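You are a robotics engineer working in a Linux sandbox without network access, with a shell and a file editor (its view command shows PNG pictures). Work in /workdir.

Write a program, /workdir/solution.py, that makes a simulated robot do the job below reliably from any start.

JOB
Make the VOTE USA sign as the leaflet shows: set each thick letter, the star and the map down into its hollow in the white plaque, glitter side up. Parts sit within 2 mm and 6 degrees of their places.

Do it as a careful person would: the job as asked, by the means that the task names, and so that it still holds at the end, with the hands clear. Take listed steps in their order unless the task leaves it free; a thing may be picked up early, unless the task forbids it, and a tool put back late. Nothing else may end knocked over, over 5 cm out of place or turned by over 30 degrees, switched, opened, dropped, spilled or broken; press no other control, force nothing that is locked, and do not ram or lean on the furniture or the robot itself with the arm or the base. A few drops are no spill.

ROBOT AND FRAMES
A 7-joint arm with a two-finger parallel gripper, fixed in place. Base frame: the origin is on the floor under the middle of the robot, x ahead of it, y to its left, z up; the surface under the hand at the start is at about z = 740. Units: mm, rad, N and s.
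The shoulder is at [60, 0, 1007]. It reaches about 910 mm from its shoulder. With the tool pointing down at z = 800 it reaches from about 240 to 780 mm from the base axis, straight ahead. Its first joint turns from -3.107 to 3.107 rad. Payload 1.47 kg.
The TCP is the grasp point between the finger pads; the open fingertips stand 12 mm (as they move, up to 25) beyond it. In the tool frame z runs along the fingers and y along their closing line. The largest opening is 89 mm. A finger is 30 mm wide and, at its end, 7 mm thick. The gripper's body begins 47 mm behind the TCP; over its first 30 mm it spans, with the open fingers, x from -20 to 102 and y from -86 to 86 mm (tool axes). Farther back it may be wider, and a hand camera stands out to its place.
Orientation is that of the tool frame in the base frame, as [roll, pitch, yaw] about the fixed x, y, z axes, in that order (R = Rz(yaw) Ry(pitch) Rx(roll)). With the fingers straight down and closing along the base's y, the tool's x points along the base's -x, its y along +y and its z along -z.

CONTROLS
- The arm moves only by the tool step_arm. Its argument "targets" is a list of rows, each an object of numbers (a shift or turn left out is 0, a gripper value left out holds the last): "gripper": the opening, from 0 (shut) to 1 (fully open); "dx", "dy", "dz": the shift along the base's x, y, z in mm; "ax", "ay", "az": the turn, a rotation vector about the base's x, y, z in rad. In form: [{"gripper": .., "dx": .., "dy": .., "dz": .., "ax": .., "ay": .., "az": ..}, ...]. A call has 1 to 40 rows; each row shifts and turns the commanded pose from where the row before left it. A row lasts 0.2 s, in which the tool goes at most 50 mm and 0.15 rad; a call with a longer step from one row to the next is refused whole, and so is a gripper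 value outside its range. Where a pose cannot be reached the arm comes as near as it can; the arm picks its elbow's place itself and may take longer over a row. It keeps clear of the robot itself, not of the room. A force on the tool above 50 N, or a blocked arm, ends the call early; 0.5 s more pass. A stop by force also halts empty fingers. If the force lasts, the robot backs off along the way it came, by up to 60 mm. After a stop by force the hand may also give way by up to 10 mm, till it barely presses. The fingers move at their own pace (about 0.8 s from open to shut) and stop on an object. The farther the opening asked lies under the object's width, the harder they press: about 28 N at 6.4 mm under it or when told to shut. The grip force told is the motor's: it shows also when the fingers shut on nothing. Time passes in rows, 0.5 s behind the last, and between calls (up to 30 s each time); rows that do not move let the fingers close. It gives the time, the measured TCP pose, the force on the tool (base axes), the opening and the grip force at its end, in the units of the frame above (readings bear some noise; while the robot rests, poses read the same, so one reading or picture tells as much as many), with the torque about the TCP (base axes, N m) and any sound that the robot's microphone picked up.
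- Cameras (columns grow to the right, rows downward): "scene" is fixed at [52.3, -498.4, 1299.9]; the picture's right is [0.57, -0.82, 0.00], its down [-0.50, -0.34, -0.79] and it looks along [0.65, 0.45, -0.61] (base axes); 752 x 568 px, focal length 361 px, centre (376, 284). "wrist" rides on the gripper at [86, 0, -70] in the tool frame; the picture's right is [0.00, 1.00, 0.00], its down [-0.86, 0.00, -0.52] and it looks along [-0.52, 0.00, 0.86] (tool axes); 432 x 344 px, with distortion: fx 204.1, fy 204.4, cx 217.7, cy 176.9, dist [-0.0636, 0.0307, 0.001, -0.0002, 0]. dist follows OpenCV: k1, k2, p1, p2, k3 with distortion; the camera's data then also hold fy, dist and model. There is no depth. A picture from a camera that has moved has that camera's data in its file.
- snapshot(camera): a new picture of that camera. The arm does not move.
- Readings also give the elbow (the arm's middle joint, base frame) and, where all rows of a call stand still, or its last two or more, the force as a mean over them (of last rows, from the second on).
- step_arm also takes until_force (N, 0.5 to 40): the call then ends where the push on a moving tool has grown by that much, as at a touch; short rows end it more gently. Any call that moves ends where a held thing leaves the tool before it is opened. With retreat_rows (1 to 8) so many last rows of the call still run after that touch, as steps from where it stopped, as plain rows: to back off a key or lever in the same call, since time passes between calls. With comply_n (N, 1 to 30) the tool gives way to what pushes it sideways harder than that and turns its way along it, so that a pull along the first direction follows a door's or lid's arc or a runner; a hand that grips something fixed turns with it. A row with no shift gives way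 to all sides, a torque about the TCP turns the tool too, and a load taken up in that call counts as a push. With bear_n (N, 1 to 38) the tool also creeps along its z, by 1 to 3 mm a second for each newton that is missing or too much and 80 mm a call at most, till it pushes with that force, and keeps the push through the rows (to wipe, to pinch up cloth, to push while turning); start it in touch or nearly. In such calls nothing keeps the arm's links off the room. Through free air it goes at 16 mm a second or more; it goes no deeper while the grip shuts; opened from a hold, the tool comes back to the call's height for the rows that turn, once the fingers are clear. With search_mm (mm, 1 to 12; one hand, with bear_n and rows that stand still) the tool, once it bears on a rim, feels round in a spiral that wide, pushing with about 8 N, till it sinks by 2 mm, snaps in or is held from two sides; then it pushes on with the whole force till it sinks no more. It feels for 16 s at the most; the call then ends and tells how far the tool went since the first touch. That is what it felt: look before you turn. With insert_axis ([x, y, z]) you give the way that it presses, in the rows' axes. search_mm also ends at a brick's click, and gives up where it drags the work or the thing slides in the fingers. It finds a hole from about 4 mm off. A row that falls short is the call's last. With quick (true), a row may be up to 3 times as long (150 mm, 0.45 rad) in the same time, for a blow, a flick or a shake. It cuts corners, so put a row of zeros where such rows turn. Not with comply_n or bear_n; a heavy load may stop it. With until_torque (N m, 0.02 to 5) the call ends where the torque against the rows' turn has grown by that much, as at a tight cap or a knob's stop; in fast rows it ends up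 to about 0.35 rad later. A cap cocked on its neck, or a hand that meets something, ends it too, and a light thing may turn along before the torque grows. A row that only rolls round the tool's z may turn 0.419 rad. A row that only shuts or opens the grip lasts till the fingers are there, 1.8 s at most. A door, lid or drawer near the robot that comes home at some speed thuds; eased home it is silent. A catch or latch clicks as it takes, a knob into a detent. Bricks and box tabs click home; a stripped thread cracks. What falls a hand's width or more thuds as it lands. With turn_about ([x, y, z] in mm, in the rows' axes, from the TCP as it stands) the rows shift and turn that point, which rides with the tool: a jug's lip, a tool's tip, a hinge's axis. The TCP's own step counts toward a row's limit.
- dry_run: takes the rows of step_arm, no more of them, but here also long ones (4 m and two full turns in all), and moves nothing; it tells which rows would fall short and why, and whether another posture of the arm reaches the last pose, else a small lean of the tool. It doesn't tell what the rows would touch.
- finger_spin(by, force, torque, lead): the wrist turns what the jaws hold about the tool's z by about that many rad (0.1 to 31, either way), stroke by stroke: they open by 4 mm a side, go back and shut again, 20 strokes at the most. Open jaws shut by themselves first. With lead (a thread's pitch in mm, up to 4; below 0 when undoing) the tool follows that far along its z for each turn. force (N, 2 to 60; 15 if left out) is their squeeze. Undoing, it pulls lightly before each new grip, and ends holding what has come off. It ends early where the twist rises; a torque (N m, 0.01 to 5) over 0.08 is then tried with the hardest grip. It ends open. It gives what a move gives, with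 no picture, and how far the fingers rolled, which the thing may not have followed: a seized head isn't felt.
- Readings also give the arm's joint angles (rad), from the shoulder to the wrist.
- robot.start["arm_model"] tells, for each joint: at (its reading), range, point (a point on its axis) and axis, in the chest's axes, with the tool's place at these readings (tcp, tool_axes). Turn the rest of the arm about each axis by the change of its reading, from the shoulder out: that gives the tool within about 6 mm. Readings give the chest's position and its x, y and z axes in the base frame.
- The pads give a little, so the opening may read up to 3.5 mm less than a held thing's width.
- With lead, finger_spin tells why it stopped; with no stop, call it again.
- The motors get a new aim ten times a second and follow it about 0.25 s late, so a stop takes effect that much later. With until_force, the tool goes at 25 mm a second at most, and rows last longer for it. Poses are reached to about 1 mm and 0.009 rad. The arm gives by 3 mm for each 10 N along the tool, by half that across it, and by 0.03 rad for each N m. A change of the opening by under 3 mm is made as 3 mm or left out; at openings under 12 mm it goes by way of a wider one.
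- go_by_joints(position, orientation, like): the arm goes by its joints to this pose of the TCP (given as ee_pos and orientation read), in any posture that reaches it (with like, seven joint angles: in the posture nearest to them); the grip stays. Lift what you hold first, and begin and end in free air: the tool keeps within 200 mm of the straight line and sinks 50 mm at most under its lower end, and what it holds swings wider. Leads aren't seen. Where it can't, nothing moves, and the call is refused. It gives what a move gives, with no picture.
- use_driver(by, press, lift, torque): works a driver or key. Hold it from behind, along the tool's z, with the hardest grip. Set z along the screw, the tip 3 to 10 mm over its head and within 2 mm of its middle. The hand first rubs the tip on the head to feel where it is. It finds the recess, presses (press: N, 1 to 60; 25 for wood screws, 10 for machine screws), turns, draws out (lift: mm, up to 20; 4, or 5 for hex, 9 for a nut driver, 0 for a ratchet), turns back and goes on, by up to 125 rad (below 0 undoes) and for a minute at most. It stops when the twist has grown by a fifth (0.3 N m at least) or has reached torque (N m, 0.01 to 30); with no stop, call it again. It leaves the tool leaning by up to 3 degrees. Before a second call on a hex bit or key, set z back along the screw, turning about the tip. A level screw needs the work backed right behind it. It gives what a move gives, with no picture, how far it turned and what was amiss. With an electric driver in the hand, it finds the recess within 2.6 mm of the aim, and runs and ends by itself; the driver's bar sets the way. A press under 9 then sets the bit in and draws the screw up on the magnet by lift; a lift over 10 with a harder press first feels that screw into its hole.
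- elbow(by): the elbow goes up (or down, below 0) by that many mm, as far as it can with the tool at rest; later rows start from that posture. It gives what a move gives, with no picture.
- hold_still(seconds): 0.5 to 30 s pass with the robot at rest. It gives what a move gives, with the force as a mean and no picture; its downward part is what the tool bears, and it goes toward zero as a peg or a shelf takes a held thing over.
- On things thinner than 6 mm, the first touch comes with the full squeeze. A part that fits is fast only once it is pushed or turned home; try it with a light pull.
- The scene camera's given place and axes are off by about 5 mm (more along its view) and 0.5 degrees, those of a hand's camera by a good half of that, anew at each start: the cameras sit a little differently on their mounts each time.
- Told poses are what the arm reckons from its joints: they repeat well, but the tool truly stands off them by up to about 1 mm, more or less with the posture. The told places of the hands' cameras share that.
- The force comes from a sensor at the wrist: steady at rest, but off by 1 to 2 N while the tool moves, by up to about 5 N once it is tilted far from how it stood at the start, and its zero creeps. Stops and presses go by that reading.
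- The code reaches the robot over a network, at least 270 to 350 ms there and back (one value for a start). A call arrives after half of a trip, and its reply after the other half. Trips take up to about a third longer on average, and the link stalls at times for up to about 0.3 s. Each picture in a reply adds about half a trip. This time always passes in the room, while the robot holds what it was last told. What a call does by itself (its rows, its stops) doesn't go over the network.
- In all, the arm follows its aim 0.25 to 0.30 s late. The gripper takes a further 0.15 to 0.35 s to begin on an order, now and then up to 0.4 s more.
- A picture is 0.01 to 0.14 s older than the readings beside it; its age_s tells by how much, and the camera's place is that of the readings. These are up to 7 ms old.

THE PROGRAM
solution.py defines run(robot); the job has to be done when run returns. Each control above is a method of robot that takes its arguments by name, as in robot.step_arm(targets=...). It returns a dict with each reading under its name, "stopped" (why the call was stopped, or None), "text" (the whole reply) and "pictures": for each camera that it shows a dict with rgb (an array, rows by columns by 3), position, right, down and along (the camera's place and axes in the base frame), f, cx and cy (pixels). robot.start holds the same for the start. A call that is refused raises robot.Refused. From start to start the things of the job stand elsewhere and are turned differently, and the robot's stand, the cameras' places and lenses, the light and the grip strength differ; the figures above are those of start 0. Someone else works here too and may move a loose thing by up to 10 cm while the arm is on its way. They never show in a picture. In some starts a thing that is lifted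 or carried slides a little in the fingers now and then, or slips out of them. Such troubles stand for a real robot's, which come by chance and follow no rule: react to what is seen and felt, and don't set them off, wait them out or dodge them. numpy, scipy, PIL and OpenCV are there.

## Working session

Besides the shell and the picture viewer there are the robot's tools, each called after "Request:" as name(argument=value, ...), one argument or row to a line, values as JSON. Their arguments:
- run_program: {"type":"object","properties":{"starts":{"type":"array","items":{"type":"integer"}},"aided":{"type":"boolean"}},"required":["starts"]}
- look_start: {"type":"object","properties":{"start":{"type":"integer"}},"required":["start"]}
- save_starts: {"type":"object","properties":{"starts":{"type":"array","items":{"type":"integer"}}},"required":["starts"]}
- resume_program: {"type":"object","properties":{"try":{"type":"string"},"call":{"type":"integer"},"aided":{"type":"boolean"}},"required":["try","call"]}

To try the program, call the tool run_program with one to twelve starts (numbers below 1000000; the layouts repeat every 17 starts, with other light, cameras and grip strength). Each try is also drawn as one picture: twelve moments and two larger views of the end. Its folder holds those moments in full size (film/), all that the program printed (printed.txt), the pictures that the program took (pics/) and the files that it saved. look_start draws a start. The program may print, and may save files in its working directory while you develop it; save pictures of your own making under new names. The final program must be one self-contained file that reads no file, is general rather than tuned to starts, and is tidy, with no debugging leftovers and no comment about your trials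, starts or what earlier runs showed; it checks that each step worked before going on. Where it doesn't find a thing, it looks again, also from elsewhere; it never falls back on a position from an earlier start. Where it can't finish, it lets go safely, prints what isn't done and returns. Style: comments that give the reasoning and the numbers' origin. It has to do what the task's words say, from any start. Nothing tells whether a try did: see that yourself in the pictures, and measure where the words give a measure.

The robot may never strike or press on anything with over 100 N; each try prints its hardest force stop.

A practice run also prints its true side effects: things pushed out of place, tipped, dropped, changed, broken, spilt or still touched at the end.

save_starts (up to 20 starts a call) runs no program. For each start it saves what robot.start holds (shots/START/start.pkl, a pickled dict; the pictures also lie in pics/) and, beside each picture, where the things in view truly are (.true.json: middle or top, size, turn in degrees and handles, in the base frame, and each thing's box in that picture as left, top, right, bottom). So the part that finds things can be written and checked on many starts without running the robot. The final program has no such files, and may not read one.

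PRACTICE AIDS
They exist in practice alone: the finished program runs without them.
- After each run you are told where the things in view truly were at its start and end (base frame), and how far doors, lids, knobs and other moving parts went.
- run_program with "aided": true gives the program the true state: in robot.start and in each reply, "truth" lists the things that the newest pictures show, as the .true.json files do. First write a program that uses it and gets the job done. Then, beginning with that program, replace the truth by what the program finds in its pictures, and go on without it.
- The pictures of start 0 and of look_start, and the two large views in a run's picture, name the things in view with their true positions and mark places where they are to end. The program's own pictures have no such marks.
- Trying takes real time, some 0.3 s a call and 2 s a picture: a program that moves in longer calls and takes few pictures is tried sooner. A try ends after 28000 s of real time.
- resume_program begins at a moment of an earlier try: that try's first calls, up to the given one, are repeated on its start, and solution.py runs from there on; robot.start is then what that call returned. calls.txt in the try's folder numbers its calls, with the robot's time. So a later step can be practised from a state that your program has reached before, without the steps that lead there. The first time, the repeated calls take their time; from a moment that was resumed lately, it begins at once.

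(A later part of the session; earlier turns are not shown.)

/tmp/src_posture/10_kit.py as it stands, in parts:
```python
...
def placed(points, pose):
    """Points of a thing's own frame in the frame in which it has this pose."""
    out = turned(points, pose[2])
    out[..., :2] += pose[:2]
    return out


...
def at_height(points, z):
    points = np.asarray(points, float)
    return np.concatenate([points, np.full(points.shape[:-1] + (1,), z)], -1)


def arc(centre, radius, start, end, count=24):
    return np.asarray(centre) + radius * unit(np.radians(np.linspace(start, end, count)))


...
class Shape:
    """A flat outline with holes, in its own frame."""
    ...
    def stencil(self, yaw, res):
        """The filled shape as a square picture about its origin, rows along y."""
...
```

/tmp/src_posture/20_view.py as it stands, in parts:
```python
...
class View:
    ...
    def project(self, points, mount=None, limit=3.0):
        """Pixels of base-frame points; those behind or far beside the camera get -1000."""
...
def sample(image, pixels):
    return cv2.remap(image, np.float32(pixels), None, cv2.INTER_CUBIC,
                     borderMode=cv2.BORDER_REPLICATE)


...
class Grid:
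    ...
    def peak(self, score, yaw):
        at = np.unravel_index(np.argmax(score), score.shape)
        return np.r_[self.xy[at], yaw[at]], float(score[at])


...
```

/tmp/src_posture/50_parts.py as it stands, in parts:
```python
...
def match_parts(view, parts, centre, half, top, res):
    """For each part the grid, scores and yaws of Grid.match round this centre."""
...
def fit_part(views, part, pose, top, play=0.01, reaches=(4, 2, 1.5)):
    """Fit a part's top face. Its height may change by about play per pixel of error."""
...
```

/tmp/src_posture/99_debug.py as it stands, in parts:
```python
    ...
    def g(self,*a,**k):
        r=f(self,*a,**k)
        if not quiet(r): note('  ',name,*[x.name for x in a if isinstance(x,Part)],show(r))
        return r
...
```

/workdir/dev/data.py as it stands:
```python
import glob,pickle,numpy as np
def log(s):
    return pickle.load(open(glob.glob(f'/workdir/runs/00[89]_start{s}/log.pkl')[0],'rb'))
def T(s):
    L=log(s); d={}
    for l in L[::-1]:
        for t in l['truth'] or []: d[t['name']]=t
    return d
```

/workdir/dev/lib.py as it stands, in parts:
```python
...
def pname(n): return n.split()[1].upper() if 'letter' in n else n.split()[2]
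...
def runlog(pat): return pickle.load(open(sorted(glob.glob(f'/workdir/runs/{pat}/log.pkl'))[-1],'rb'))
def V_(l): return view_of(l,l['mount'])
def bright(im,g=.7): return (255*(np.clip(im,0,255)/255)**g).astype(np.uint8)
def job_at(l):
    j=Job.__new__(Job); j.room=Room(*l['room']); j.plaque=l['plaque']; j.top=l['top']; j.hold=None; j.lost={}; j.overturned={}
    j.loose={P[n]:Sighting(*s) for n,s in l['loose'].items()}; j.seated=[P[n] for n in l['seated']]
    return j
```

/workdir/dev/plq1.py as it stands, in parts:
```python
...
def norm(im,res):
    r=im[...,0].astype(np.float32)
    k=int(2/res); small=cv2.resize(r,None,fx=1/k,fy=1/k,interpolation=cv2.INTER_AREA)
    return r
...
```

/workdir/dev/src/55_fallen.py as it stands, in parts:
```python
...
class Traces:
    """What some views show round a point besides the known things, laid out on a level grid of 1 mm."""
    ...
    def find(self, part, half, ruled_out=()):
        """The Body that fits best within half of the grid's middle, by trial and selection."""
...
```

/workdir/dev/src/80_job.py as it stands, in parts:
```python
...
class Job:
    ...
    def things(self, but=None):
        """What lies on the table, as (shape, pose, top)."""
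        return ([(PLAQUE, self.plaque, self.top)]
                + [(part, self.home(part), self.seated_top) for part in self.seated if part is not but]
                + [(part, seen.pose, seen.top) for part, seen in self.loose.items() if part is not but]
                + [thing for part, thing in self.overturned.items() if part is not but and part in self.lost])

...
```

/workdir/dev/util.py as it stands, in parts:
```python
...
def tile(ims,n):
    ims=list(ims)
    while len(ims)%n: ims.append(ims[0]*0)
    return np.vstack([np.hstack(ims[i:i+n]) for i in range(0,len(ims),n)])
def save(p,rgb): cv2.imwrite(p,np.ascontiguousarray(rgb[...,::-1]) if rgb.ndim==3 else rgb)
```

Request:
run_program(
  starts=[303,401,402,404,405,407,409,411],
  aided=true,
)

```text
start 303: the program ran to its end; ended at 560 s after 326 calls; force stops 0; side effects: none; picture: runs/046_start303/film.png
truly, at the start (base frame, mm): sign plaque middle [421.0, -9.0, 749.0], turned -93.0 degrees; thick v letter middle [337.0, -350.0, 748.0], turned -55.0 degrees; thick o letter middle [361.0, -227.0, 748.0], turned -86.0 degrees; thick t letter middle [446.0, -281.0, 748.0], turned 133.0 degrees; thick e letter middle [577.0, -365.0, 748.0], turned 154.0 degrees; thick u letter middle [453.0, -185.0, 748.0], turned 122.0 degrees; thick s letter middle [322.0, -426.0, 748.0], turned -28.0 degrees; thick a letter middle [294.0, -192.0, 748.0], turned -107.0 degrees; thick red star middle [489.0, -383.0, 748.0], turned -45.0 degrees; thick glitter map inlay middle [290.0, -88.0, 748.0], turned 11.0 degrees; sign leaflet middle [644.0, -103.0, 873.0], turned -92.0 degrees; thumb nut middle [340.0, 291.0, 746.0], turned -90.0 degrees; clamp frame middle [455.0, 340.0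, 757.0], turned -88.0 degrees; frame rest middle [455.0, 340.0, 746.0], turned -90.0 degrees; thumb nut middle [320.0, 349.0, 746.0], turned -90.0 degrees
truly, at the end (base frame, mm): sign plaque middle [421.0, -9.0, 749.0], turned -93.0 degrees; thick v letter middle [337.0, -350.0, 748.0], turned -55.0 degrees; thick o letter middle [361.0, -227.0, 748.0], turned -86.0 degrees; thick t letter middle [446.0, -281.0, 748.0], turned 133.0 degrees; thick e letter middle [577.0, -365.0, 748.0], turned 154.0 degrees; thick u letter middle [453.0, -185.0, 748.0], turned 122.0 degrees; thick s letter middle [322.0, -426.0, 748.0], turned -28.0 degrees; thick a letter middle [294.0, -192.0, 748.0], turned -107.0 degrees; thick red star middle [465.0, -364.0, 748.0], turned 147.0 degrees; thick glitter map inlay middle [363.0, 169.0, 748.0], turned 13.0 degrees; sign leaflet middle [644.0, -103.0, 873.0], turned -92.0 degrees; thumb nut middle [340.0, 291.0, 746.0], turned -90.0 degrees
Not in the plaque: V, O, T, E, U, S, A, star, map

start 401: the program ran to its end; ended at 562 s after 316 calls; force stops 0; side effects: none; picture: runs/046_start401/film.png
truly, at the start (base frame, mm): sign plaque middle [368.0, 403.0, 749.0], turned -45.0 degrees; thick v letter middle [627.0, 88.0, 748.0], turned 129.0 degrees; thick o letter middle [370.0, 199.0, 748.0], turned -16.0 degrees; thick t letter middle [512.0, 228.0, 748.0], turned 122.0 degrees; thick e letter middle [539.0, 2.0, 748.0], turned -13.0 degrees; thick u letter middle [603.0, 202.0, 748.0], turned -151.0 degrees; thick s letter middle [482.0, 164.0, 748.0], turned 17.0 degrees; thick red star middle [684.0, 169.0, 748.0], turned 30.0 degrees; thick glitter map inlay middle [560.0,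 119.0, 748.0], turned -120.0 degrees; thumb nut middle [70.0, 552.0, 746.0], turned -45.0 degrees; thumb nut middle [15.0, 579.0, 746.0], turned -45.0 degrees; clamp frame middle [117.0, 668.0, 757.0], turned -43.0 degrees; frame rest middle [117.0, 668.0, 746.0], turned -45.0 degrees; thumb nut middle [-12.0, 634.0, 746.0], turned -45.0 degrees; thumb nut middle [-67.0, 661.0, 746.0], turned -45.0 degrees
truly, at the end (base frame, mm): sign plaque middle [368.0, 403.0, 749.0], turned -45.0 degrees; thick v letter middle [627.0, 88.0, 748.0], turned 129.0 degrees; thick o letter middle [370.0, 199.0, 748.0], turned -16.0 degrees; thick t letter middle [512.0, 228.0, 748.0], turned 122.0 degrees; thick e letter middle [539.0, 0.0, 748.0], turned -15.0 degrees; thick u letter middle [603.0, 202.0, 748.0], turned -151.0 degrees; thick s letter middle [482.0, 164.0, 748.0], turned 17.0 degrees; thick red star middle [677.0, 201.0, 748.0], turned -137.0 degrees; thick glitter map inlay middle [543.0, 60.0, 748.0], turned 134.0 degrees; sign leaflet middle [566.0, 488.0, 873.0], turned -45.0 degrees; thumb nut middle [70.0, 552.0, 746.0], turned -45.0 degrees; clamp frame middle [117.0, 668.0, 757.0], turned -43.0 degrees; frame rest middle [117.0, 668.0, 746.0], turned -45.0 degrees; thumb nut middle [15.0, 579.0, 746.0], turned -45.0 degrees
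Not in the plaque: V, O, T, E, U, S, A, star, map

start 402: the program ran to its end; ended at 529 s after 315 calls; force stops 0; side effects: none; picture: runs/046_start402/film.png
truly, at the start (base frame, mm): sign plaque middle [479.0, 234.0, 749.0], turned -42.0 degrees; thick v letter middle [594.0, 72.0, 748.0], turned 90.0 degrees; thick o letter middle [513.0, -38.0, 748.0], turned -18.0 degrees; thick t letter middle [345.0, 160.0, 748.0], turned -91.0 degrees; thick e letter middle [715.0, -42.0, 748.0], turned -116.0 degrees; thick u letter middle [463.0, 31.0, 748.0], turned -30.0 degrees; thick s letter middle [659.0, 113.0, 748.0], turned -174.0 degrees; thick a letter middle [418.0, 98.0, 748.0], turned 38.0 degrees; thick red star middle [783.0, 101.0, 748.0], turned 9.0 degrees; thick glitter map inlay middle [598.0, -82.0, 748.0], turned 116.0 degrees
truly, at the end (base frame, mm): sign plaque middle [479.0, 234.0, 749.0], turned -42.0 degrees; thick v letter middle [594.0, 72.0, 748.0], turned 90.0 degrees; thick o letter middle [513.0, -38.0, 748.0], turned -18.0 degrees; thick t letter middle [345.0, 160.0, 748.0], turned -91.0 degrees; thick e letter middle [715.0, -42.0, 748.0], turned -116.0 degrees; thick u letter middle [463.0, 31.0, 748.0], turned -30.0 degrees; thick s letter middle [659.0, 113.0, 748.0], turned -174.0 degrees; thick a letter middle [418.0, 98.0, 748.0], turned 38.0 degrees; thick glitter map inlay middle [581.0, -2.0, 748.0], turned 161.0 degrees; sign leaflet middle [603.0, 382.0, 873.0], turned -44.0 degrees; thumb nut middle [141.0, 411.0, 746.0], turned -45.0 degrees; clamp frame middle [187.0, 527.0, 757.0], turned -43.0 degrees; frame rest middle [187.0, 527.0, 746.0], turned -45.0 degrees
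Not in the plaque: V, O, T, E, U, S, A, star, map

start 404: the program ran to its end; ended at 387 s after 226 calls; force stops 0; side effects: none; picture: runs/046_start404/film.png
truly, at the start (base frame, mm): sign plaque middle [457.0, 338.0, 749.0], turned -44.0 degrees; thick v letter middle [614.0, 59.0, 748.0], turned -89.0 degrees; thick o letter middle [487.0, 144.0, 748.0], turned 173.0 degrees; thick t letter middle [558.0, 198.0, 748.0], turned 50.0 degrees; thick e letter middle [697.0, 71.0, 748.0], turned -28.0 degrees; thick u letter middle [558.0, 108.0, 748.0], turned -41.0 degrees; thick s letter middle [337.0, 250.0, 748.0], turned -176.0 degrees; thick red star middle [780.0, 123.0, 748.0], turned -17.0 degrees; thick glitter map inlay middle [648.0, 172.0, 748.0], turned 4.0 degrees; thumb nut middle [141.0, 482.0, 746.0], turned -45.0 degrees; clamp frame middle [188.0, 597.0, 757.0], turned -43.0 degrees; frame rest middle [188.0, 597.0, 746.0], turned -45.0 degrees; thumb nut middle [59.0, 564.0, 746.0], turned -45.0 degrees; sign leaflet middle [631.0, 429.0, 873.0], turned -45.0 degrees; mold box base middle [57.0, 728.0, 781.0], turned -45.0 degrees
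truly, at the end (base frame, mm): sign plaque middle [457.0, 338.0, 749.0], turned -44.0 degrees; thick t letter middle [558.0, 198.0, 748.0], turned 50.0 degrees; thick s letter middle [337.0, 250.0, 748.0], turned -176.0 degrees; sign leaflet middle [631.0, 429.0, 873.0], turned -45.0 degrees; thumb nut middle [141.0, 482.0, 746.0], turned -45.0 degrees; clamp frame middle [188.0, 597.0, 757.0], turned -43.0 degrees; frame rest middle [188.0, 597.0, 746.0], turned -45.0 degrees; thumb nut middle [86.0, 508.0, 746.0], turned -45.0 degrees
Not in the plaque: V, O, T, E, U, S, A, star, map

start 405: the program ran to its end; ended at 555 s after 329 calls; force stops 0; side effects: none; picture: runs/046_start405/film.png
truly, at the start (base frame, mm): sign plaque middle [421.0, -9.0, 749.0], turned -93.0 degrees; thick v letter middle [337.0, -350.0, 748.0], turned -55.0 degrees; thick o letter middle [361.0, -227.0, 748.0], turned -86.0 degrees; thick t letter middle [446.0, -281.0, 748.0], turned 133.0 degrees; thick e letter middle [577.0, -365.0, 748.0], turned 154.0 degrees; thick u letter middle [453.0, -185.0, 748.0], turned 122.0 degrees; thick s letter middle [322.0, -426.0, 748.0], turned -28.0 degrees; thick a letter middle [294.0, -192.0, 748.0], turned -107.0 degrees; thick red star middle [489.0, -383.0, 748.0], turned -45.0 degrees; thick glitter map inlay middle [290.0, -88.0, 748.0], turned 11.0 degrees; sign leaflet middle [644.0, -103.0, 873.0], turned -92.0 degrees; thumb nut middle [340.0, 291.0, 746.0], turned -90.0 degrees; clamp frame middle [455.0, 340.0, 757.0], turned -88.0 degrees; frame rest middle [455.0, 340.0, 746.0], turned -90.0 degrees
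truly, at the end (base frame, mm): sign plaque middle [421.0, -9.0, 749.0], turned -93.0 degrees; thick v letter middle [337.0, -350.0, 748.0], turned -55.0 degrees; thick o letter middle [361.0, -227.0, 748.0], turned -86.0 degrees; thick t letter middle [446.0, -281.0, 748.0], turned 133.0 degrees; thick e letter middle [577.0, -365.0, 748.0], turned 154.0 degrees; thick u letter middle [453.0, -185.0, 748.0], turned 122.0 degrees; thick s letter middle [322.0, -426.0, 748.0], turned -28.0 degrees; thick a letter middle [294.0, -192.0, 748.0], turned -107.0 degrees; thick red star middle [461.0, -364.0, 748.0], turned 150.0 degrees; thick glitter map inlay middle [361.0, 172.0, 748.0], turned 13.0 degrees; sign leaflet middle [644.0, -103.0, 873.0], turned -92.0 degrees; thumb nut middle [340.0, 291.0, 746.0], turned -90.0 degrees
Not in the plaque: V, O, T, E, U, S, A, star, map

start 407: the program ran to its end; ended at 525 s after 298 calls; force stops 0; side effects: none; picture: runs/046_start407/film.png
truly, at the start (base frame, mm): sign plaque middle [349.0, 386.0, 749.0], turned -64.0 degrees; thick v letter middle [546.0, 72.0, 748.0], turned 118.0 degrees; thick o letter middle [687.0, 182.0, 748.0], turned 112.0 degrees; thick t letter middle [425.0, 167.0, 748.0], turned -95.0 degrees; thick e letter middle [750.0, 281.0, 748.0], turned -57.0 degrees; thick u letter middle [466.0, 114.0, 748.0], turned 178.0 degrees; thick s letter middle [575.0, 217.0, 748.0], turned 26.0 degrees; thick a letter middle [634.0, 137.0, 748.0], turned 144.0 degrees; thick red star middle [517.0, 7.0, 748.0], turned 124.0 degrees; thick glitter map inlay middle [481.0, 238.0, 748.0], turned 56.0 degrees; sign leaflet middle [570.0, 479.0, 873.0], turned -45.0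 degrees
truly, at the end (base frame, mm): sign plaque middle [349.0, 386.0, 749.0], turned -64.0 degrees; thick v letter middle [546.0, 72.0, 748.0], turned 118.0 degrees; thick t letter middle [425.0, 167.0, 748.0], turned -95.0 degrees; thick e letter middle [750.0, 281.0, 748.0], turned -57.0 degrees; thick u letter middle [466.0, 114.0, 748.0], turned 178.0 degrees; thick a letter middle [634.0, 137.0, 748.0], turned 144.0 degrees; thick red star middle [535.0, 145.0, 748.0], turned 61.0 degrees; thick glitter map inlay middle [182.0, 499.0, 748.0], turned 71.0 degrees; sign leaflet middle [570.0, 479.0, 873.0], turned -45.0 degrees
Not in the plaque: V, O, T, E, U, S, A, star, map

start 409: the program ran to its end; ended at 515 s after 299 calls; force stops 0; side effects: none; picture: runs/046_start409/film.png
truly, at the start (base frame, mm): sign plaque middle [480.0, 309.0, 749.0], turned -47.0 degrees; thick v letter middle [547.0, 81.0, 748.0], turned 54.0 degrees; thick o letter middle [657.0, -28.0, 748.0], turned -129.0 degrees; thick t letter middle [872.0, 191.0, 748.0], turned 52.0 degrees; thick e letter middle [411.0, 125.0, 748.0], turned 26.0 degrees; thick u letter middle [646.0, -104.0, 748.0], turned 44.0 degrees; thick s letter middle [731.0, 15.0, 748.0], turned -61.0 degrees; thick a letter middle [482.0, 138.0, 748.0], turned 146.0 degrees; thick red star middle [796.0, 140.0, 748.0], turned 85.0 degrees; thick glitter map inlay middle [650.0, 150.0, 748.0], turned -25.0 degrees; sign leaflet middle [672.0, 382.0, 873.0], turned -45.0 degrees; thumb nut middle [176.0, 446.0, 746.0], turned -45.0 degrees; clamp frame middle [223.0, 562.0, 757.0], turned -43.0 degrees; frame rest middle [223.0, 562.0, 746.0], turned -45.0 degrees
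truly, at the end (base frame, mm): sign plaque middle [480.0, 309.0, 749.0], turned -47.0 degrees; thick v letter middle [547.0, 81.0, 748.0], turned 54.0 degrees; thick o letter middle [657.0, -28.0, 748.0], turned -129.0 degrees; thick t letter middle [872.0, 191.0, 748.0], turned 52.0 degrees; thick e letter middle [411.0, 125.0, 748.0], turned 26.0 degrees; thick u letter middle [646.0, -104.0, 748.0], turned 44.0 degrees; thick s letter middle [731.0, 15.0, 748.0], turned -61.0 degrees; thick a letter middle [482.0, 138.0, 748.0], turned 146.0 degrees; thick red star middle [637.0, 66.0, 748.0], turned -108.0 degrees; thick glitter map inlay middle [674.0, 159.0, 748.0], turned 83.0 degrees; sign leaflet middle [672.0, 382.0, 873.0], turned -45.0 degrees; thumb nut middle [176.0, 446.0, 746.0], turned -45.0 degrees; clamp frame middle [223.0, 562.0, 757.0], turned -43.0 degrees; frame rest middle [223.0, 562.0, 746.0], turned -45.0 degrees; thumb nut middle [121.0, 473.0, 746.0], turned -45.0 degrees
Not in the plaque: V, O, T, E, U, S, A, star, map

start 411: the program ran to its end; ended at 484 s after 279 calls; force stops 0; side effects: none; picture: runs/046_start411/film.png
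truly, at the start (base frame, mm): sign plaque middle [327.0, 485.0, 749.0], turned -49.0 degrees; thick v letter middle [679.0, 193.0, 748.0], turned -15.0 degrees; thick o letter middle [506.0, 266.0, 748.0], turned -40.0 degrees; thick t letter middle [260.0, 381.0, 748.0], turned -168.0 degrees; thick e letter middle [552.0, 123.0, 748.0], turned 128.0 degrees; thick u letter middle [549.0, 326.0, 748.0], turned 12.0 degrees; thick s letter middle [459.0, 350.0, 748.0], turned 9.0 degrees; thick a letter middle [416.0, 256.0, 748.0], turned 3.0 degrees; thick red star middle [788.0, 315.0, 748.0], turned -167.0 degrees; thick glitter map inlay middle [572.0, 214.0, 748.0], turned -53.0 degrees; thumb nut middle [70.0, 623.0, 746.0], turned -45.0 degrees
truly, at the end (base frame, mm): sign plaque middle [328.0, 540.0, 749.0], turned -48.0 degrees; thick v letter middle [679.0, 193.0, 748.0], turned -15.0 degrees; thick o letter middle [506.0, 266.0, 748.0], turned -40.0 degrees; thick t letter middle [260.0, 381.0, 748.0], turned -168.0 degrees; thick e letter middle [552.0, 123.0, 748.0], turned 128.0 degrees; thick u letter middle [549.0, 326.0, 748.0], turned 12.0 degrees; thick s letter middle [459.0, 350.0, 748.0], turned 9.0 degrees; thick a letter middle [416.0, 256.0, 748.0], turned 3.0 degrees; thick red star middle [788.0, 315.0, 748.0], turned -167.0 degrees; thick glitter map inlay middle [596.0, 226.0, 771.0], turned -151.0 degrees; clamp frame middle [117.0, 739.0, 757.0], turned -43.0 degrees; thumb nut middle [70.0, 623.0, 746.0], turned -45.0 degrees; frame rest middle [117.0, 739.0, 746.0], turned -45.0 degrees; thumb nut middle [15.0, 650.0, 746.0], turned -45.0 degrees; sign leaflet middle [604.0, 518.0, 873.0], turned -47.0 degrees; thumb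 nut middle [-12.0, 705.0, 746.0], turned -45.0 degrees
Not in the plaque: V, O, T, E, U, S, A, star, map
```

```bash
cd /workdir/dev; grep -h -E "PALE|Error|SLIP" ../runs/046_*/notes.txt | cut -c1-90 | awk '{printf "%s; ", $0}'; cat > pale.py <<'E'
from lib import *
def pale_cases(pat='046*'):
    for d in sorted(glob.glob('/workdir/runs/'+pat)):
        L=runlog(d.split('/')[-1]); g={}
        for l in L:
            if 'pale' in l: g.setdefault(l['pale'][:2],{}).setdefault(l['pale'][2],[]).append(l)
        for (n,kind),ls in g.items():
            t=[t for k in ls.values() for l in k for t in l['truth'] if 'thick' in t['name'] and pname(t['name'])==n]
            if t: yield d[-3:],n,kind,ls,t[0]
def crop(v,p,half=45,scale=2):
    c=v.project(np.array([p]))[0]; d=np.linalg.norm(v.position-p); r=half*204/d*0.75
    s=np.linspace(-r,r,half*2*scale); px=np.stack(np.meshgrid(s+c[0],s+c[1]),-1)
    return sample(v.rgb,px)
if __name__=='__main__':
    ims=[]
    for s,n,kind,ls,t in pale_cases():
        if n!='star' or kind=='stand' or s not in ('303','401','402','407','409'): continue
        print(s,kind,t['tilt'])
        row=[bright(crop(V_(l),np.array(t['centre']))) for l in ls['slant']+ls['close']]
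        ims+=row+[row[0]*0]*(6-len(row))
    save('a.png',tile(ims,6))
E
python3 pale.py
```

```text
  182 PALE star up [489.0, -383.0, 748.0] -45.0 0;   270 PALE star stand [456.0, -379.0, 761.0] 149.0 90;   337 PALE star flip [465.0, -364.0, 748.0] 147.0 180;   378 PALE map up [290.0, -88.0, 748.0] 11.0 0;   462 PALE map stand [352.0, 187.0, 762.0] 26.0 90;   530 PALE map flip [363.0, 169.0, 748.0] 13.0 180;   145 PALE star up [684.0, 169.0, 748.0] 30.0 0;   254 PALE star stand [689.0, 189.0, 761.0] -137.0 90;   329 PALE star flip [677.0, 201.0, 748.0] -137.0 180;   376 PALE map up [560.0, 119.0, 748.0] -120.0 0;   463 PALE map stand [527.0, 88.0, 771.0] -152.0 90;   526 PALE map flip [543.0, 60.0, 748.0] 134.0 0;   163 PALE star up [783.0, 101.0, 748.0] 9.0 0;   239 PALE star stand [738.0, 60.0, 757.0] 27.0 90;   307 PALE star flip [733.0, 69.0, 748.0] -8.0 180;   348 PALE map up [598.0, -82.0, 748.0] 116.0 0;   436 PALE map stand [580.0, -21.0, 762.0] 171.0 90;   496 PALE map flip [581.0, -2.0, 748.0] 161.0 180;   150 PALE star up [780.0, 123.0, 748.0] -17.0 0;   192 PALE map up [648.0, 172.0, 748.0] 4.0 0;   281 PALE map stand [644.0, 152.0, 761.0] 33.0 90;   350 PALE map flip [635.0, 165.0, 748.0] 37.0 180;   183 PALE star up [489.0, -383.0, 748.0] -45.0 0;   270 PALE star stand [454.0, -380.0, 761.0] 150.0 90;   335 PALE star flip [461.0, -364.0, 748.0] 150.0 180;   377 PALE map up [290.0, -88.0, 748.0] 11.0 0;   461 PALE map stand [351.0, 190.0, 762.0] 25.0 90;   525 PALE map flip [361.0, 172.0, 748.0] 13.0 180;   162 PALE star up [517.0, 7.0, 748.0] 124.0 0;   244 PALE star stand [541.0, 133.0, 757.0] 28.0 90;   311 PALE star flip [535.0, 145.0, 748.0] 61.0 180;   358 PALE map up [481.0, 238.0, 748.0] 56.0 0;   439 PALE map stand [156.0, 500.0, 762.0] 74.0 90;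   495 PALE map flip [182.0, 499.0, 748.0] 71.0 180;   142 PALE star up [796.0, 140.0, 748.0] 85.0 0;   226 PALE star stand [637.0, 51.0, 760.0] 178.0 90;   292 PALE star flip [637.0, 66.0, 748.0] -108.0 180;   332 PALE map up [650.0, 150.0, 748.0] -25.0 0;   423 PALE map stand [622.0, 162.0, 771.0] 13.0 90;   481 PALE map flip [627.0, 132.0, 748.0] 87.0 180;   262 PALE star up [788.0, 315.0, 748.0] -167.0 0;   296 PALE map up [572.0, 214.0, 748.0] -53.0 0;   388 PALE map stand [596.0, 226.0, 771.0] -151.0 90;   444 PALE map flip [596.0, 226.0, 771.0] -151.0 90; 303 up 0
303 flip 180
401 up 0
401 flip 180
402 up 0
402 flip 180
407 up 0
407 flip 180
409 up 0
409 flip 180
```

View /workdir/dev/a.png

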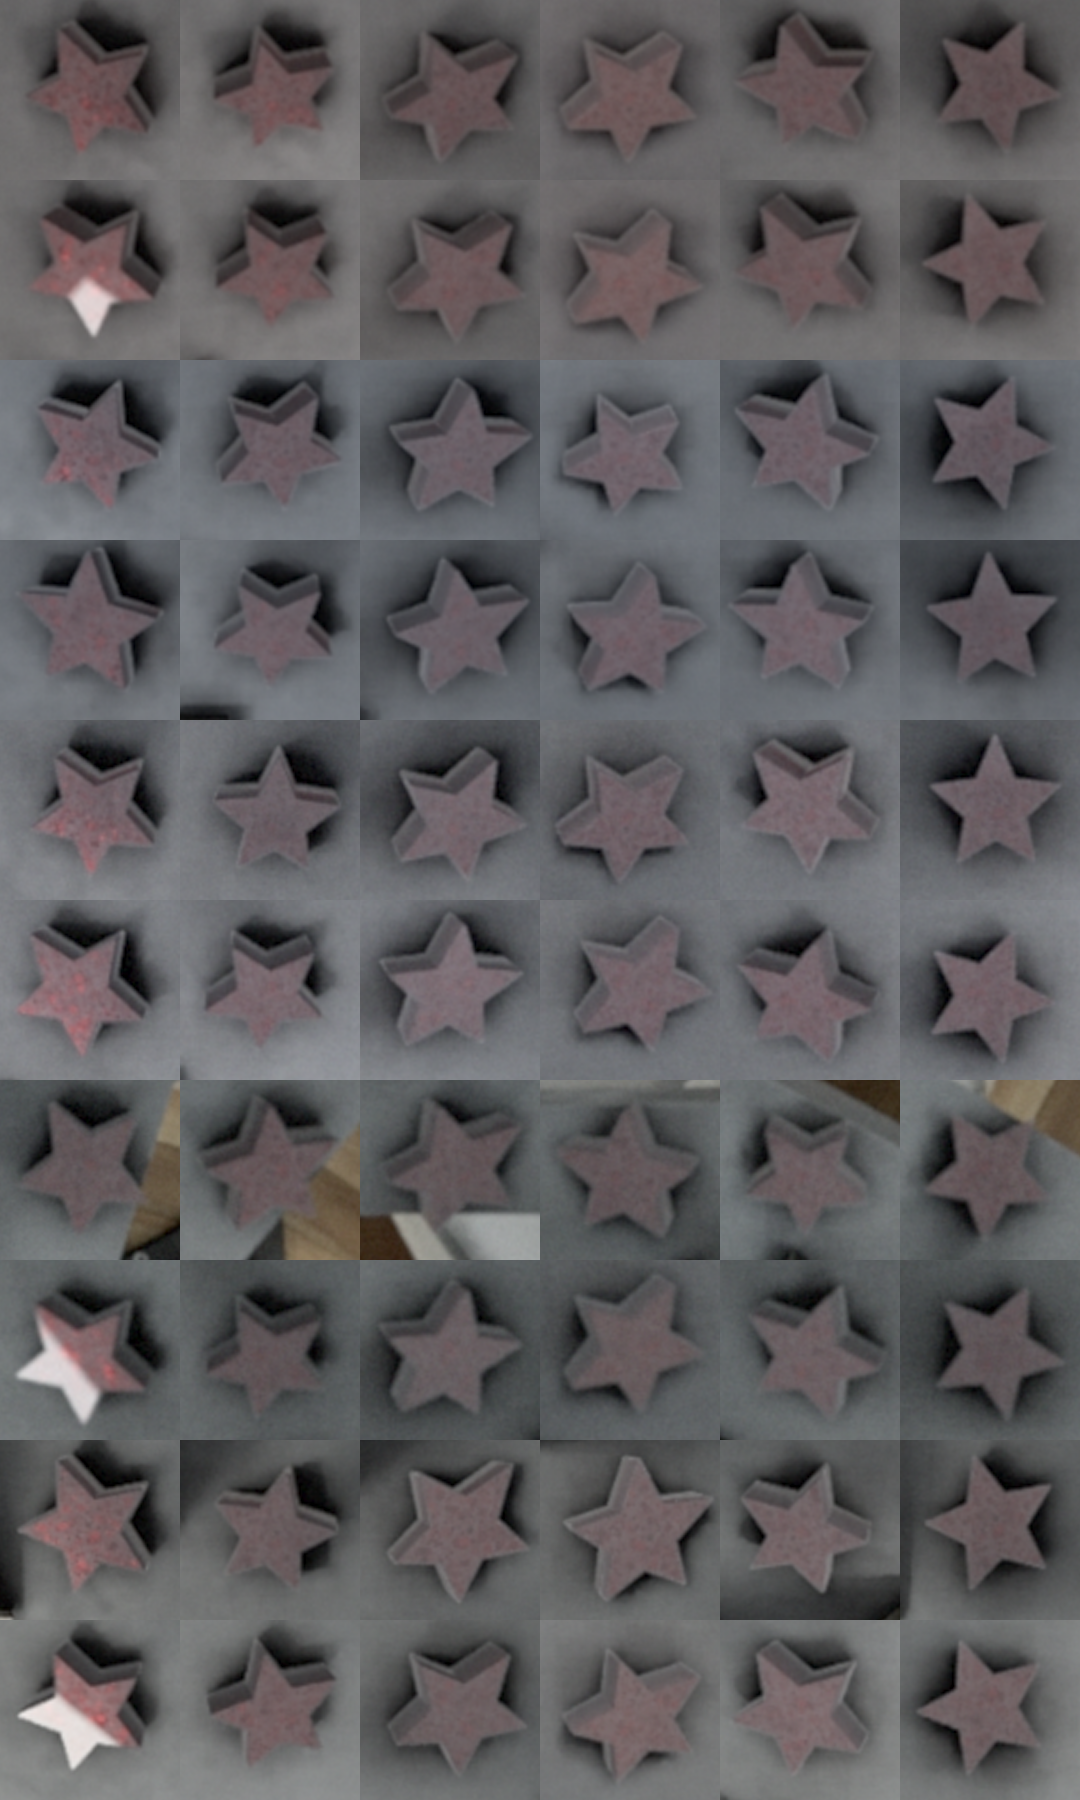

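```bash
cd /workdir/dev; cat > t52.py <<'E'
from pale import *
star=P['star']
ims=[]
for s,n,kind,ls,t in pale_cases():
    if n!='star' or kind=='stand': continue
    out=[]
    for l in ls['slant']+ls['close']:
        v=V_(l); top=756.
        grid,m=match_parts(v,[star],np.array(t['centre'][:2]),15,top,1.0); pose,best=grid.peak(*m[star]); f=fit_part([v],star,pose,top)
        xs=np.arange(-24,24.1,.5); pts=np.stack(np.meshgrid(xs,xs),-1)
        inside=ndimage.binary_erosion(star.stencil(0,.5)>.5,iterations=5); k=(len(inside)-len(xs))//2; inside=inside[k:k+len(xs),k:k+len(xs)]
        im=sample(v.rgb,v.project(at_height(placed(pts,f.pose),top)))
        lg=np.log(im.clip(0)+20)
        def bp(a,s1,s2):
            w=inside.astype(np.float32)
            g=lambda s: cv2.GaussianBlur(a*w,(0,0),s)/(cv2.GaussianBlur(w,(0,0),s)+1e-6)
            return 1000*1.48*np.median(abs((g(s1)-g(s2))[inside]))
        out.append('%4.1f/%4.1f'%(bp(lg[...,0],.8,3),bp(lg[...,1],.8,3)))
    ims.append(cv2.resize(np.clip((im-np.median(im[inside],0))*6+128,0,255).astype(np.uint8),None,fx=2,fy=2))
    print(s,kind[:2],*out)
save('a.png',tile(ims,7))
E
python3 t52.py
```

```text
303 up 19.4/28.5 16.2/22.7 14.0/17.8 14.6/18.6 13.8/17.7 16.2/20.7
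303 fl 26.2/26.5 12.1/16.2 10.9/15.3 10.5/14.7 10.6/13.8 12.1/16.7
401 up 20.2/25.7 17.4/21.1 13.7/17.0 16.2/19.1 16.3/20.1 17.7/20.6
401 fl 15.8/19.5 12.1/14.6 10.8/13.0 13.3/16.4 13.0/16.9 11.7/14.7
402 up 22.6/27.7 16.4/17.8 15.0/16.2 19.0/22.9 18.5/23.1 17.7/21.2
402 fl 22.7/26.8 13.0/18.2 12.6/15.7 14.1/18.1 14.3/18.7 15.1/19.0
404 up 21.9/26.3 25.1/29.7 20.2/24.3 26.8/32.8 24.0/29.6 24.1/28.5
405 up 37.3/49.0 34.3/42.5 33.8/41.4 29.3/34.9 31.3/36.1 32.4/37.7
405 fl 40.6/43.2 27.9/33.6 24.5/32.1 24.9/32.7 25.3/27.9 26.5/31.2
407 up 17.7/20.8 16.8/21.1 15.5/18.2 14.8/18.0 15.3/19.5 17.4/22.2
407 fl 23.4/23.5 13.5/16.6 13.1/15.0 12.1/14.2 13.8/15.8 13.6/14.8
409 up 25.6/28.3 16.0/19.3 19.5/25.0 19.2/23.2 18.2/21.8 18.0/22.2
409 fl 20.2/27.1 15.0/20.8 12.8/15.3 14.3/18.2 15.2/20.9 14.5/19.1
411 up 16.8/20.4 20.6/20.3 21.1/20.2 20.3/20.1 18.8/19.6 21.3/22.8
```

View /workdir/dev/a.png

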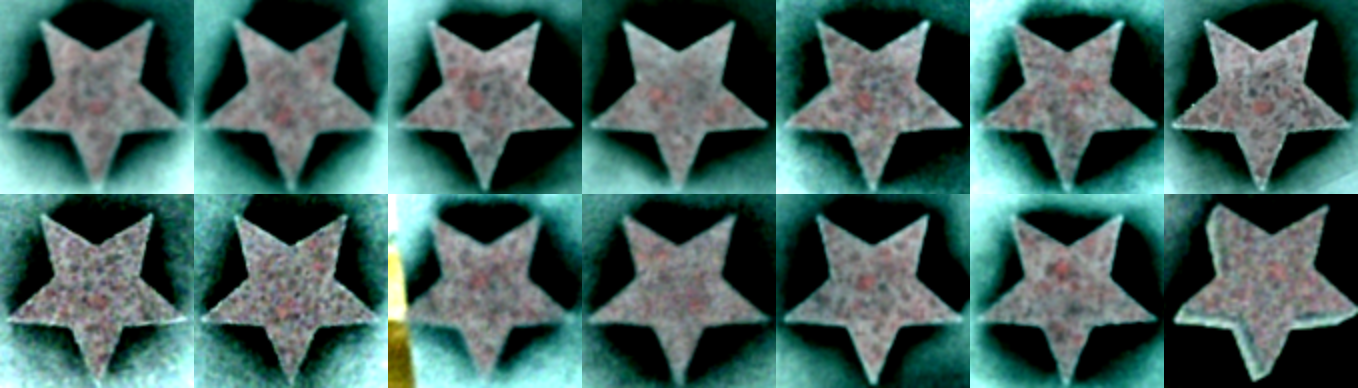

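```bash
cd /workdir/dev; cat > t53.py <<'E'
from pale import *
star=P['star']
def grain(v,pose,top,s1=.5,s2=3.,mirror=1):
    inside=np.float32(ndimage.binary_erosion(star.stencil(0,.5)>.5,iterations=4))
    pts=(np.stack(np.indices(inside.shape)[::-1],-1)-len(inside)//2)*.5*[mirror,1]
    lg=np.log(sample(v.rgb,v.project(at_height(placed(pts,pose),top))).clip(0)+20)
    g=lambda s: cv2.GaussianBlur(lg*inside[...,None],(0,0),2*s)/(cv2.GaussianBlur(inside,(0,0),2*s)[...,None]+1e-6)
    d=(g(s1)-g(s2))[inside>0]; d=np.tanh(d/(3*np.median(abs(d))))
    return d.ravel()/np.linalg.norm(d)
D={}
for s,n,kind,ls,t in pale_cases():
    if n!='star' or kind=='stand': continue
    for l in ls['slant']+ls['close']:
        v=V_(l); top=756.
        grid,m=match_parts(v,[star],np.array(t['centre'][:2]),15,top,1.0); pose,best=grid.peak(*m[star]); f=fit_part([v],star,pose,top)
        D.setdefault((s,kind),[]).append((v,f))
for s1,s2 in((.5,3),(.7,2),(1,4)):
  print(s1,s2)
  for (s,kind),vs in D.items():
    ref=grain(D[s,'up'][-1][0],D[s,'up'][-1][1].pose,756,s1,s2)
    print(s,kind[:2],*['%.2f/%.2f'%tuple(max(ref@grain(v,f.pose+[0,0,k*2*np.pi/5],756,s1,s2,m) for k in range(5)) for m in(1,-1)) for v,f in vs])
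E
python3 t53.py
```

```text
0.5 3
303 up 0.67/0.08 0.68/0.05 0.76/0.12 0.81/0.11 0.73/0.10 1.00/0.16
303 fl 0.10/0.11 0.12/0.11 0.11/0.20 0.13/0.21 0.10/0.25 0.13/0.33
401 up 0.67/0.16 0.70/0.12 0.74/0.11 0.76/0.15 0.76/0.16 1.00/0.29
401 fl 0.15/0.21 0.17/0.20 0.08/0.16 0.11/0.22 0.12/0.22 0.15/0.27
402 up 0.65/0.09 0.64/0.15 0.65/0.09 0.67/0.11 0.68/0.10 1.00/0.18
402 fl 0.05/0.13 0.10/0.15 0.09/0.10 0.09/0.12 0.09/0.15 0.13/0.17
404 up 0.75/0.08 0.74/0.08 0.74/0.09 0.82/0.10 0.77/0.12 1.00/0.09
405 up 0.53/0.08 0.56/0.05 0.57/0.13 0.66/0.12 0.56/0.09 1.00/0.15
405 fl 0.08/0.14 0.12/0.15 0.05/0.07 0.13/0.17 0.09/0.17 0.11/0.09
407 up 0.59/0.12 0.62/0.09 0.60/0.07 0.66/0.08 0.58/0.09 1.00/0.11
407 fl 0.14/0.10 0.11/0.11 0.13/0.19 0.06/0.22 0.09/0.16 0.19/0.27
409 up 0.55/0.09 0.71/0.07 0.81/0.04 0.81/0.06 0.80/0.03 1.00/0.09
409 fl 0.07/0.16 0.02/0.25 -0.01/0.23 0.04/0.22 0.03/0.23 0.09/0.21
411 up 0.09/0.02 0.44/0.17 0.50/0.10 0.53/0.17 0.55/0.18 1.00/0.12
0.7 2
303 up 0.70/0.09 0.70/0.06 0.79/0.13 0.83/0.13 0.75/0.11 1.00/0.16
303 fl 0.08/0.11 0.11/0.08 0.08/0.16 0.10/0.17 0.08/0.20 0.09/0.29
401 up 0.69/0.18 0.73/0.16 0.78/0.13 0.78/0.18 0.78/0.18 1.00/0.27
401 fl 0.12/0.19 0.17/0.18 0.06/0.13 0.10/0.21 0.10/0.20 0.10/0.21
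402 up 0.67/0.10 0.65/0.15 0.67/0.10 0.70/0.15 0.70/0.10 1.00/0.15
402 fl 0.05/0.12 0.11/0.15 0.09/0.10 0.09/0.10 0.09/0.15 0.11/0.18
404 up 0.78/0.10 0.78/0.11 0.77/0.11 0.85/0.12 0.80/0.14 1.00/0.10
405 up 0.54/0.08 0.57/0.10 0.58/0.13 0.67/0.17 0.58/0.09 1.00/0.15
405 fl 0.06/0.14 0.14/0.14 0.03/0.05 0.10/0.15 0.09/0.15 0.09/0.04
407 up 0.58/0.14 0.63/0.12 0.61/0.11 0.67/0.06 0.59/0.12 1.00/0.13
407 fl 0.14/0.07 0.07/0.09 0.10/0.16 0.05/0.20 0.07/0.14 0.19/0.23
409 up 0.57/0.06 0.73/0.09 0.83/0.08 0.83/0.09 0.82/0.04 1.00/0.09
409 fl 0.07/0.16 0.02/0.22 0.00/0.21 0.03/0.21 0.01/0.21 0.04/0.17
411 up 0.08/0.01 0.43/0.17 0.50/0.07 0.52/0.18 0.56/0.17 1.00/0.11
1 4
303 up 0.60/0.08 0.64/0.04 0.73/0.13 0.75/0.12 0.68/0.08 1.00/0.25
303 fl 0.11/0.14 0.16/0.13 0.14/0.28 0.17/0.30 0.13/0.33 0.25/0.44
401 up 0.59/0.14 0.63/0.08 0.68/0.13 0.68/0.12 0.70/0.15 1.00/0.40
401 fl 0.24/0.26 0.16/0.22 0.17/0.21 0.15/0.24 0.17/0.27 0.32/0.43
402 up 0.65/0.12 0.69/0.33 0.66/0.16 0.62/0.08 0.65/0.13 1.00/0.35
402 fl 0.07/0.14 0.14/0.17 0.11/0.10 0.12/0.16 0.12/0.17 0.24/0.21
404 up 0.71/0.12 0.56/0.06 0.64/0.06 0.72/0.09 0.67/0.12 1.00/0.28
405 up 0.57/0.13 0.64/0.08 0.57/0.16 0.68/0.11 0.62/0.12 1.00/0.22
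405 fl 0.11/0.13 0.16/0.21 0.16/0.16 0.27/0.29 0.19/0.26 0.23/0.26
407 up 0.67/0.15 0.65/0.09 0.63/0.06 0.70/0.18 0.62/0.10 1.00/0.29
407 fl 0.18/0.14 0.19/0.17 0.20/0.26 0.13/0.32 0.17/0.22 0.35/0.45
409 up 0.48/0.24 0.65/0.11 0.75/0.04 0.76/0.05 0.74/0.04 1.00/0.17
409 fl 0.09/0.18 0.07/0.34 0.01/0.29 0.07/0.33 0.09/0.33 0.23/0.33
411 up 0.13/0.10 0.56/0.25 0.60/0.24 0.62/0.24 0.63/0.32 1.00/0.25
```

```bash
cd /workdir/dev; cat > t54.py <<'E'
from pale import *
from multiprocessing import Pool
def one(c):
    s,n,kind,ls,t=c; part=P[n]; l=ls['wide'][-1]; j=job_at(l); tc=np.array(t['centre']); up=l['pale'][3]
    j.loose.pop(part,None)
    th=j.things()
    if n=='map':
        ts=[x for l in ls['wide']+ls['slant'] for x in l['truth'] if 'star' in x['name']]
        if ts and P['star'] not in j.loose: th.append((Shape(arc((0,0),24,0,350)),np.r_[ts[0]['centre'][:2],0],756))
    t0=time.time(); b=Traces([V_(l) for l in ls['wide']],l['pale'][4],j.room,th).find(part,130); t1=time.time()
    e=Traces([V_(l) for l in ls['slant']],tc[:2]+[5,-4],j.room,th).find(part,25) if len(ls.get('slant',[]))>2 else b
    f=lambda b:'d%4.0f tilt%4.0f up%5.2f s%.2f'%(np.linalg.norm(b.middle-tc),np.degrees(np.arccos(np.clip(b.axes[2,2],-1,1))),b.axes[:,2]@up,b.score)
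    return '%s %4s %5s %3d | %s | %s  %.0fs'%(s,n,kind,t['tilt'],f(b),f(e),t1-t0)
if __name__=='__main__':
    cs=[c for c in pale_cases() if (c[2]!='up' or c[0]=='303') and (len(sys.argv)<2 or c[1]==sys.argv[1])]
    cs.sort(key=lambda c:c[1:3])
    with Pool(6) as p: print(*p.map(one,cs,1),sep='\n')
E
nproc; OMP_NUM_THREADS=1 python3 t54.py; cat > t55.py <<'E'
from pale import *
ims=[]
for s,n,kind,ls,t in pale_cases():
    if (n,kind) in(('map','stand'),('map','flip'),('star','stand')) and s in ('401','407','409'):
        row=[bright(crop(V_(l),np.array(t['centre']),60,1)) for l in ls['wide']+ls['slant']]
        ims+=row+[row[0]*0]*(9-len(row))
save('a.png',tile(ims,9))
E
python3 t55.py
```

```text
2
303  map  flip 180 | d   3 tilt 176 up 1.00 s0.37 | d   1 tilt 180 up 1.00 s0.43  19s
401  map  flip   0 | d   0 tilt   1 up-1.00 s0.57 | d   1 tilt   1 up-1.00 s0.52  17s
402  map  flip 180 | d   1 tilt 180 up 1.00 s0.52 | d   1 tilt 179 up 1.00 s0.49  20s
404  map  flip 180 | d   1 tilt 180 up 1.00 s0.57 | d   1 tilt 179 up 1.00 s0.52  20s
405  map  flip 180 | d   2 tilt 179 up 1.00 s0.44 | d   2 tilt 179 up 1.00 s0.44  19s
407  map  flip 180 | d   1 tilt 179 up 1.00 s0.37 | d   1 tilt 179 up 1.00 s0.38  18s
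409  map  flip 180 | d   1 tilt 179 up 1.00 s0.52 | d  32 tilt  10 up-0.98 s0.09  19s
411  map  flip  90 | d 117 tilt  75 up-0.27 s0.26 | d   1 tilt  90 up 0.00 s0.26  19s
303  map stand  90 | d   6 tilt  72 up 0.96 s0.17 | d   1 tilt  90 up 0.99 s0.28  18s
401  map stand  90 | d 128 tilt  65 up-0.82 s0.23 | d   2 tilt  90 up 1.00 s0.27  19s
402  map stand  90 | d   1 tilt  90 up 0.99 s0.25 | d   0 tilt  90 up 0.99 s0.32  17s
404  map stand  90 | d   2 tilt  91 up 0.99 s0.29 | d   2 tilt  90 up 0.99 s0.30  19s
405  map stand  90 | d   3 tilt  91 up-0.99 s0.19 | d   2 tilt  90 up 0.99 s0.31  18s
407  map stand  90 | d  11 tilt  92 up-0.96 s0.20 | d   1 tilt  90 up 0.96 s0.25  18s
409  map stand  90 | d  59 tilt  75 up-0.82 s0.31 | d   1 tilt  90 up 1.00 s0.27  19s
411  map stand  90 | d 112 tilt 109 up-0.28 s0.29 | d   1 tilt  90 up 1.00 s0.28  20s
303  map    up   0 | d   1 tilt   2 up 1.00 s0.62 | d   1 tilt   0 up 1.00 s0.55  18s
303 star  flip 180 | d   2 tilt 178 up 1.00 s0.41 | d   3 tilt   1 up-1.00 s0.40  15s
401 star  flip 180 | d   1 tilt 179 up 1.00 s0.47 | d   2 tilt   1 up-1.00 s0.41  16s
402 star  flip 180 | d   3 tilt   1 up-1.00 s0.44 | d   2 tilt 179 up 1.00 s0.41  15s
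405 star  flip 180 | d   2 tilt   1 up-1.00 s0.44 | d   2 tilt 179 up 1.00 s0.42  15s
407 star  flip 180 | d   3 tilt   0 up-1.00 s0.47 | d   3 tilt 179 up 1.00 s0.49  16s
409 star  flip 180 | d   1 tilt   1 up-1.00 s0.43 | d   2 tilt   1 up-1.00 s0.44  15s
303 star stand  90 | d 127 tilt  82 up 0.93 s0.20 | d   3 tilt  91 up-1.00 s0.24  16s
401 star stand  90 | d 122 tilt 120 up-0.91 s0.28 | d   3 tilt  90 up 1.00 s0.24  16s
402 star stand  90 | d   2 tilt  90 up-1.00 s0.25 | d   2 tilt  91 up 1.00 s0.23  16s
405 star stand  90 | d 138 tilt 109 up-0.51 s0.24 | d   3 tilt  89 up-0.99 s0.25  17s
407 star stand  90 | d   3 tilt  92 up-1.00 s0.27 | d   2 tilt  91 up-1.00 s0.24  15s
409 star stand  90 | d   1 tilt  90 up-1.00 s0.23 | d   3 tilt  90 up 1.00 s0.28  15s
303 star    up   0 | d   2 tilt 180 up-1.00 s0.40 | d   2 tilt   0 up 1.00 s0.39  14s
```

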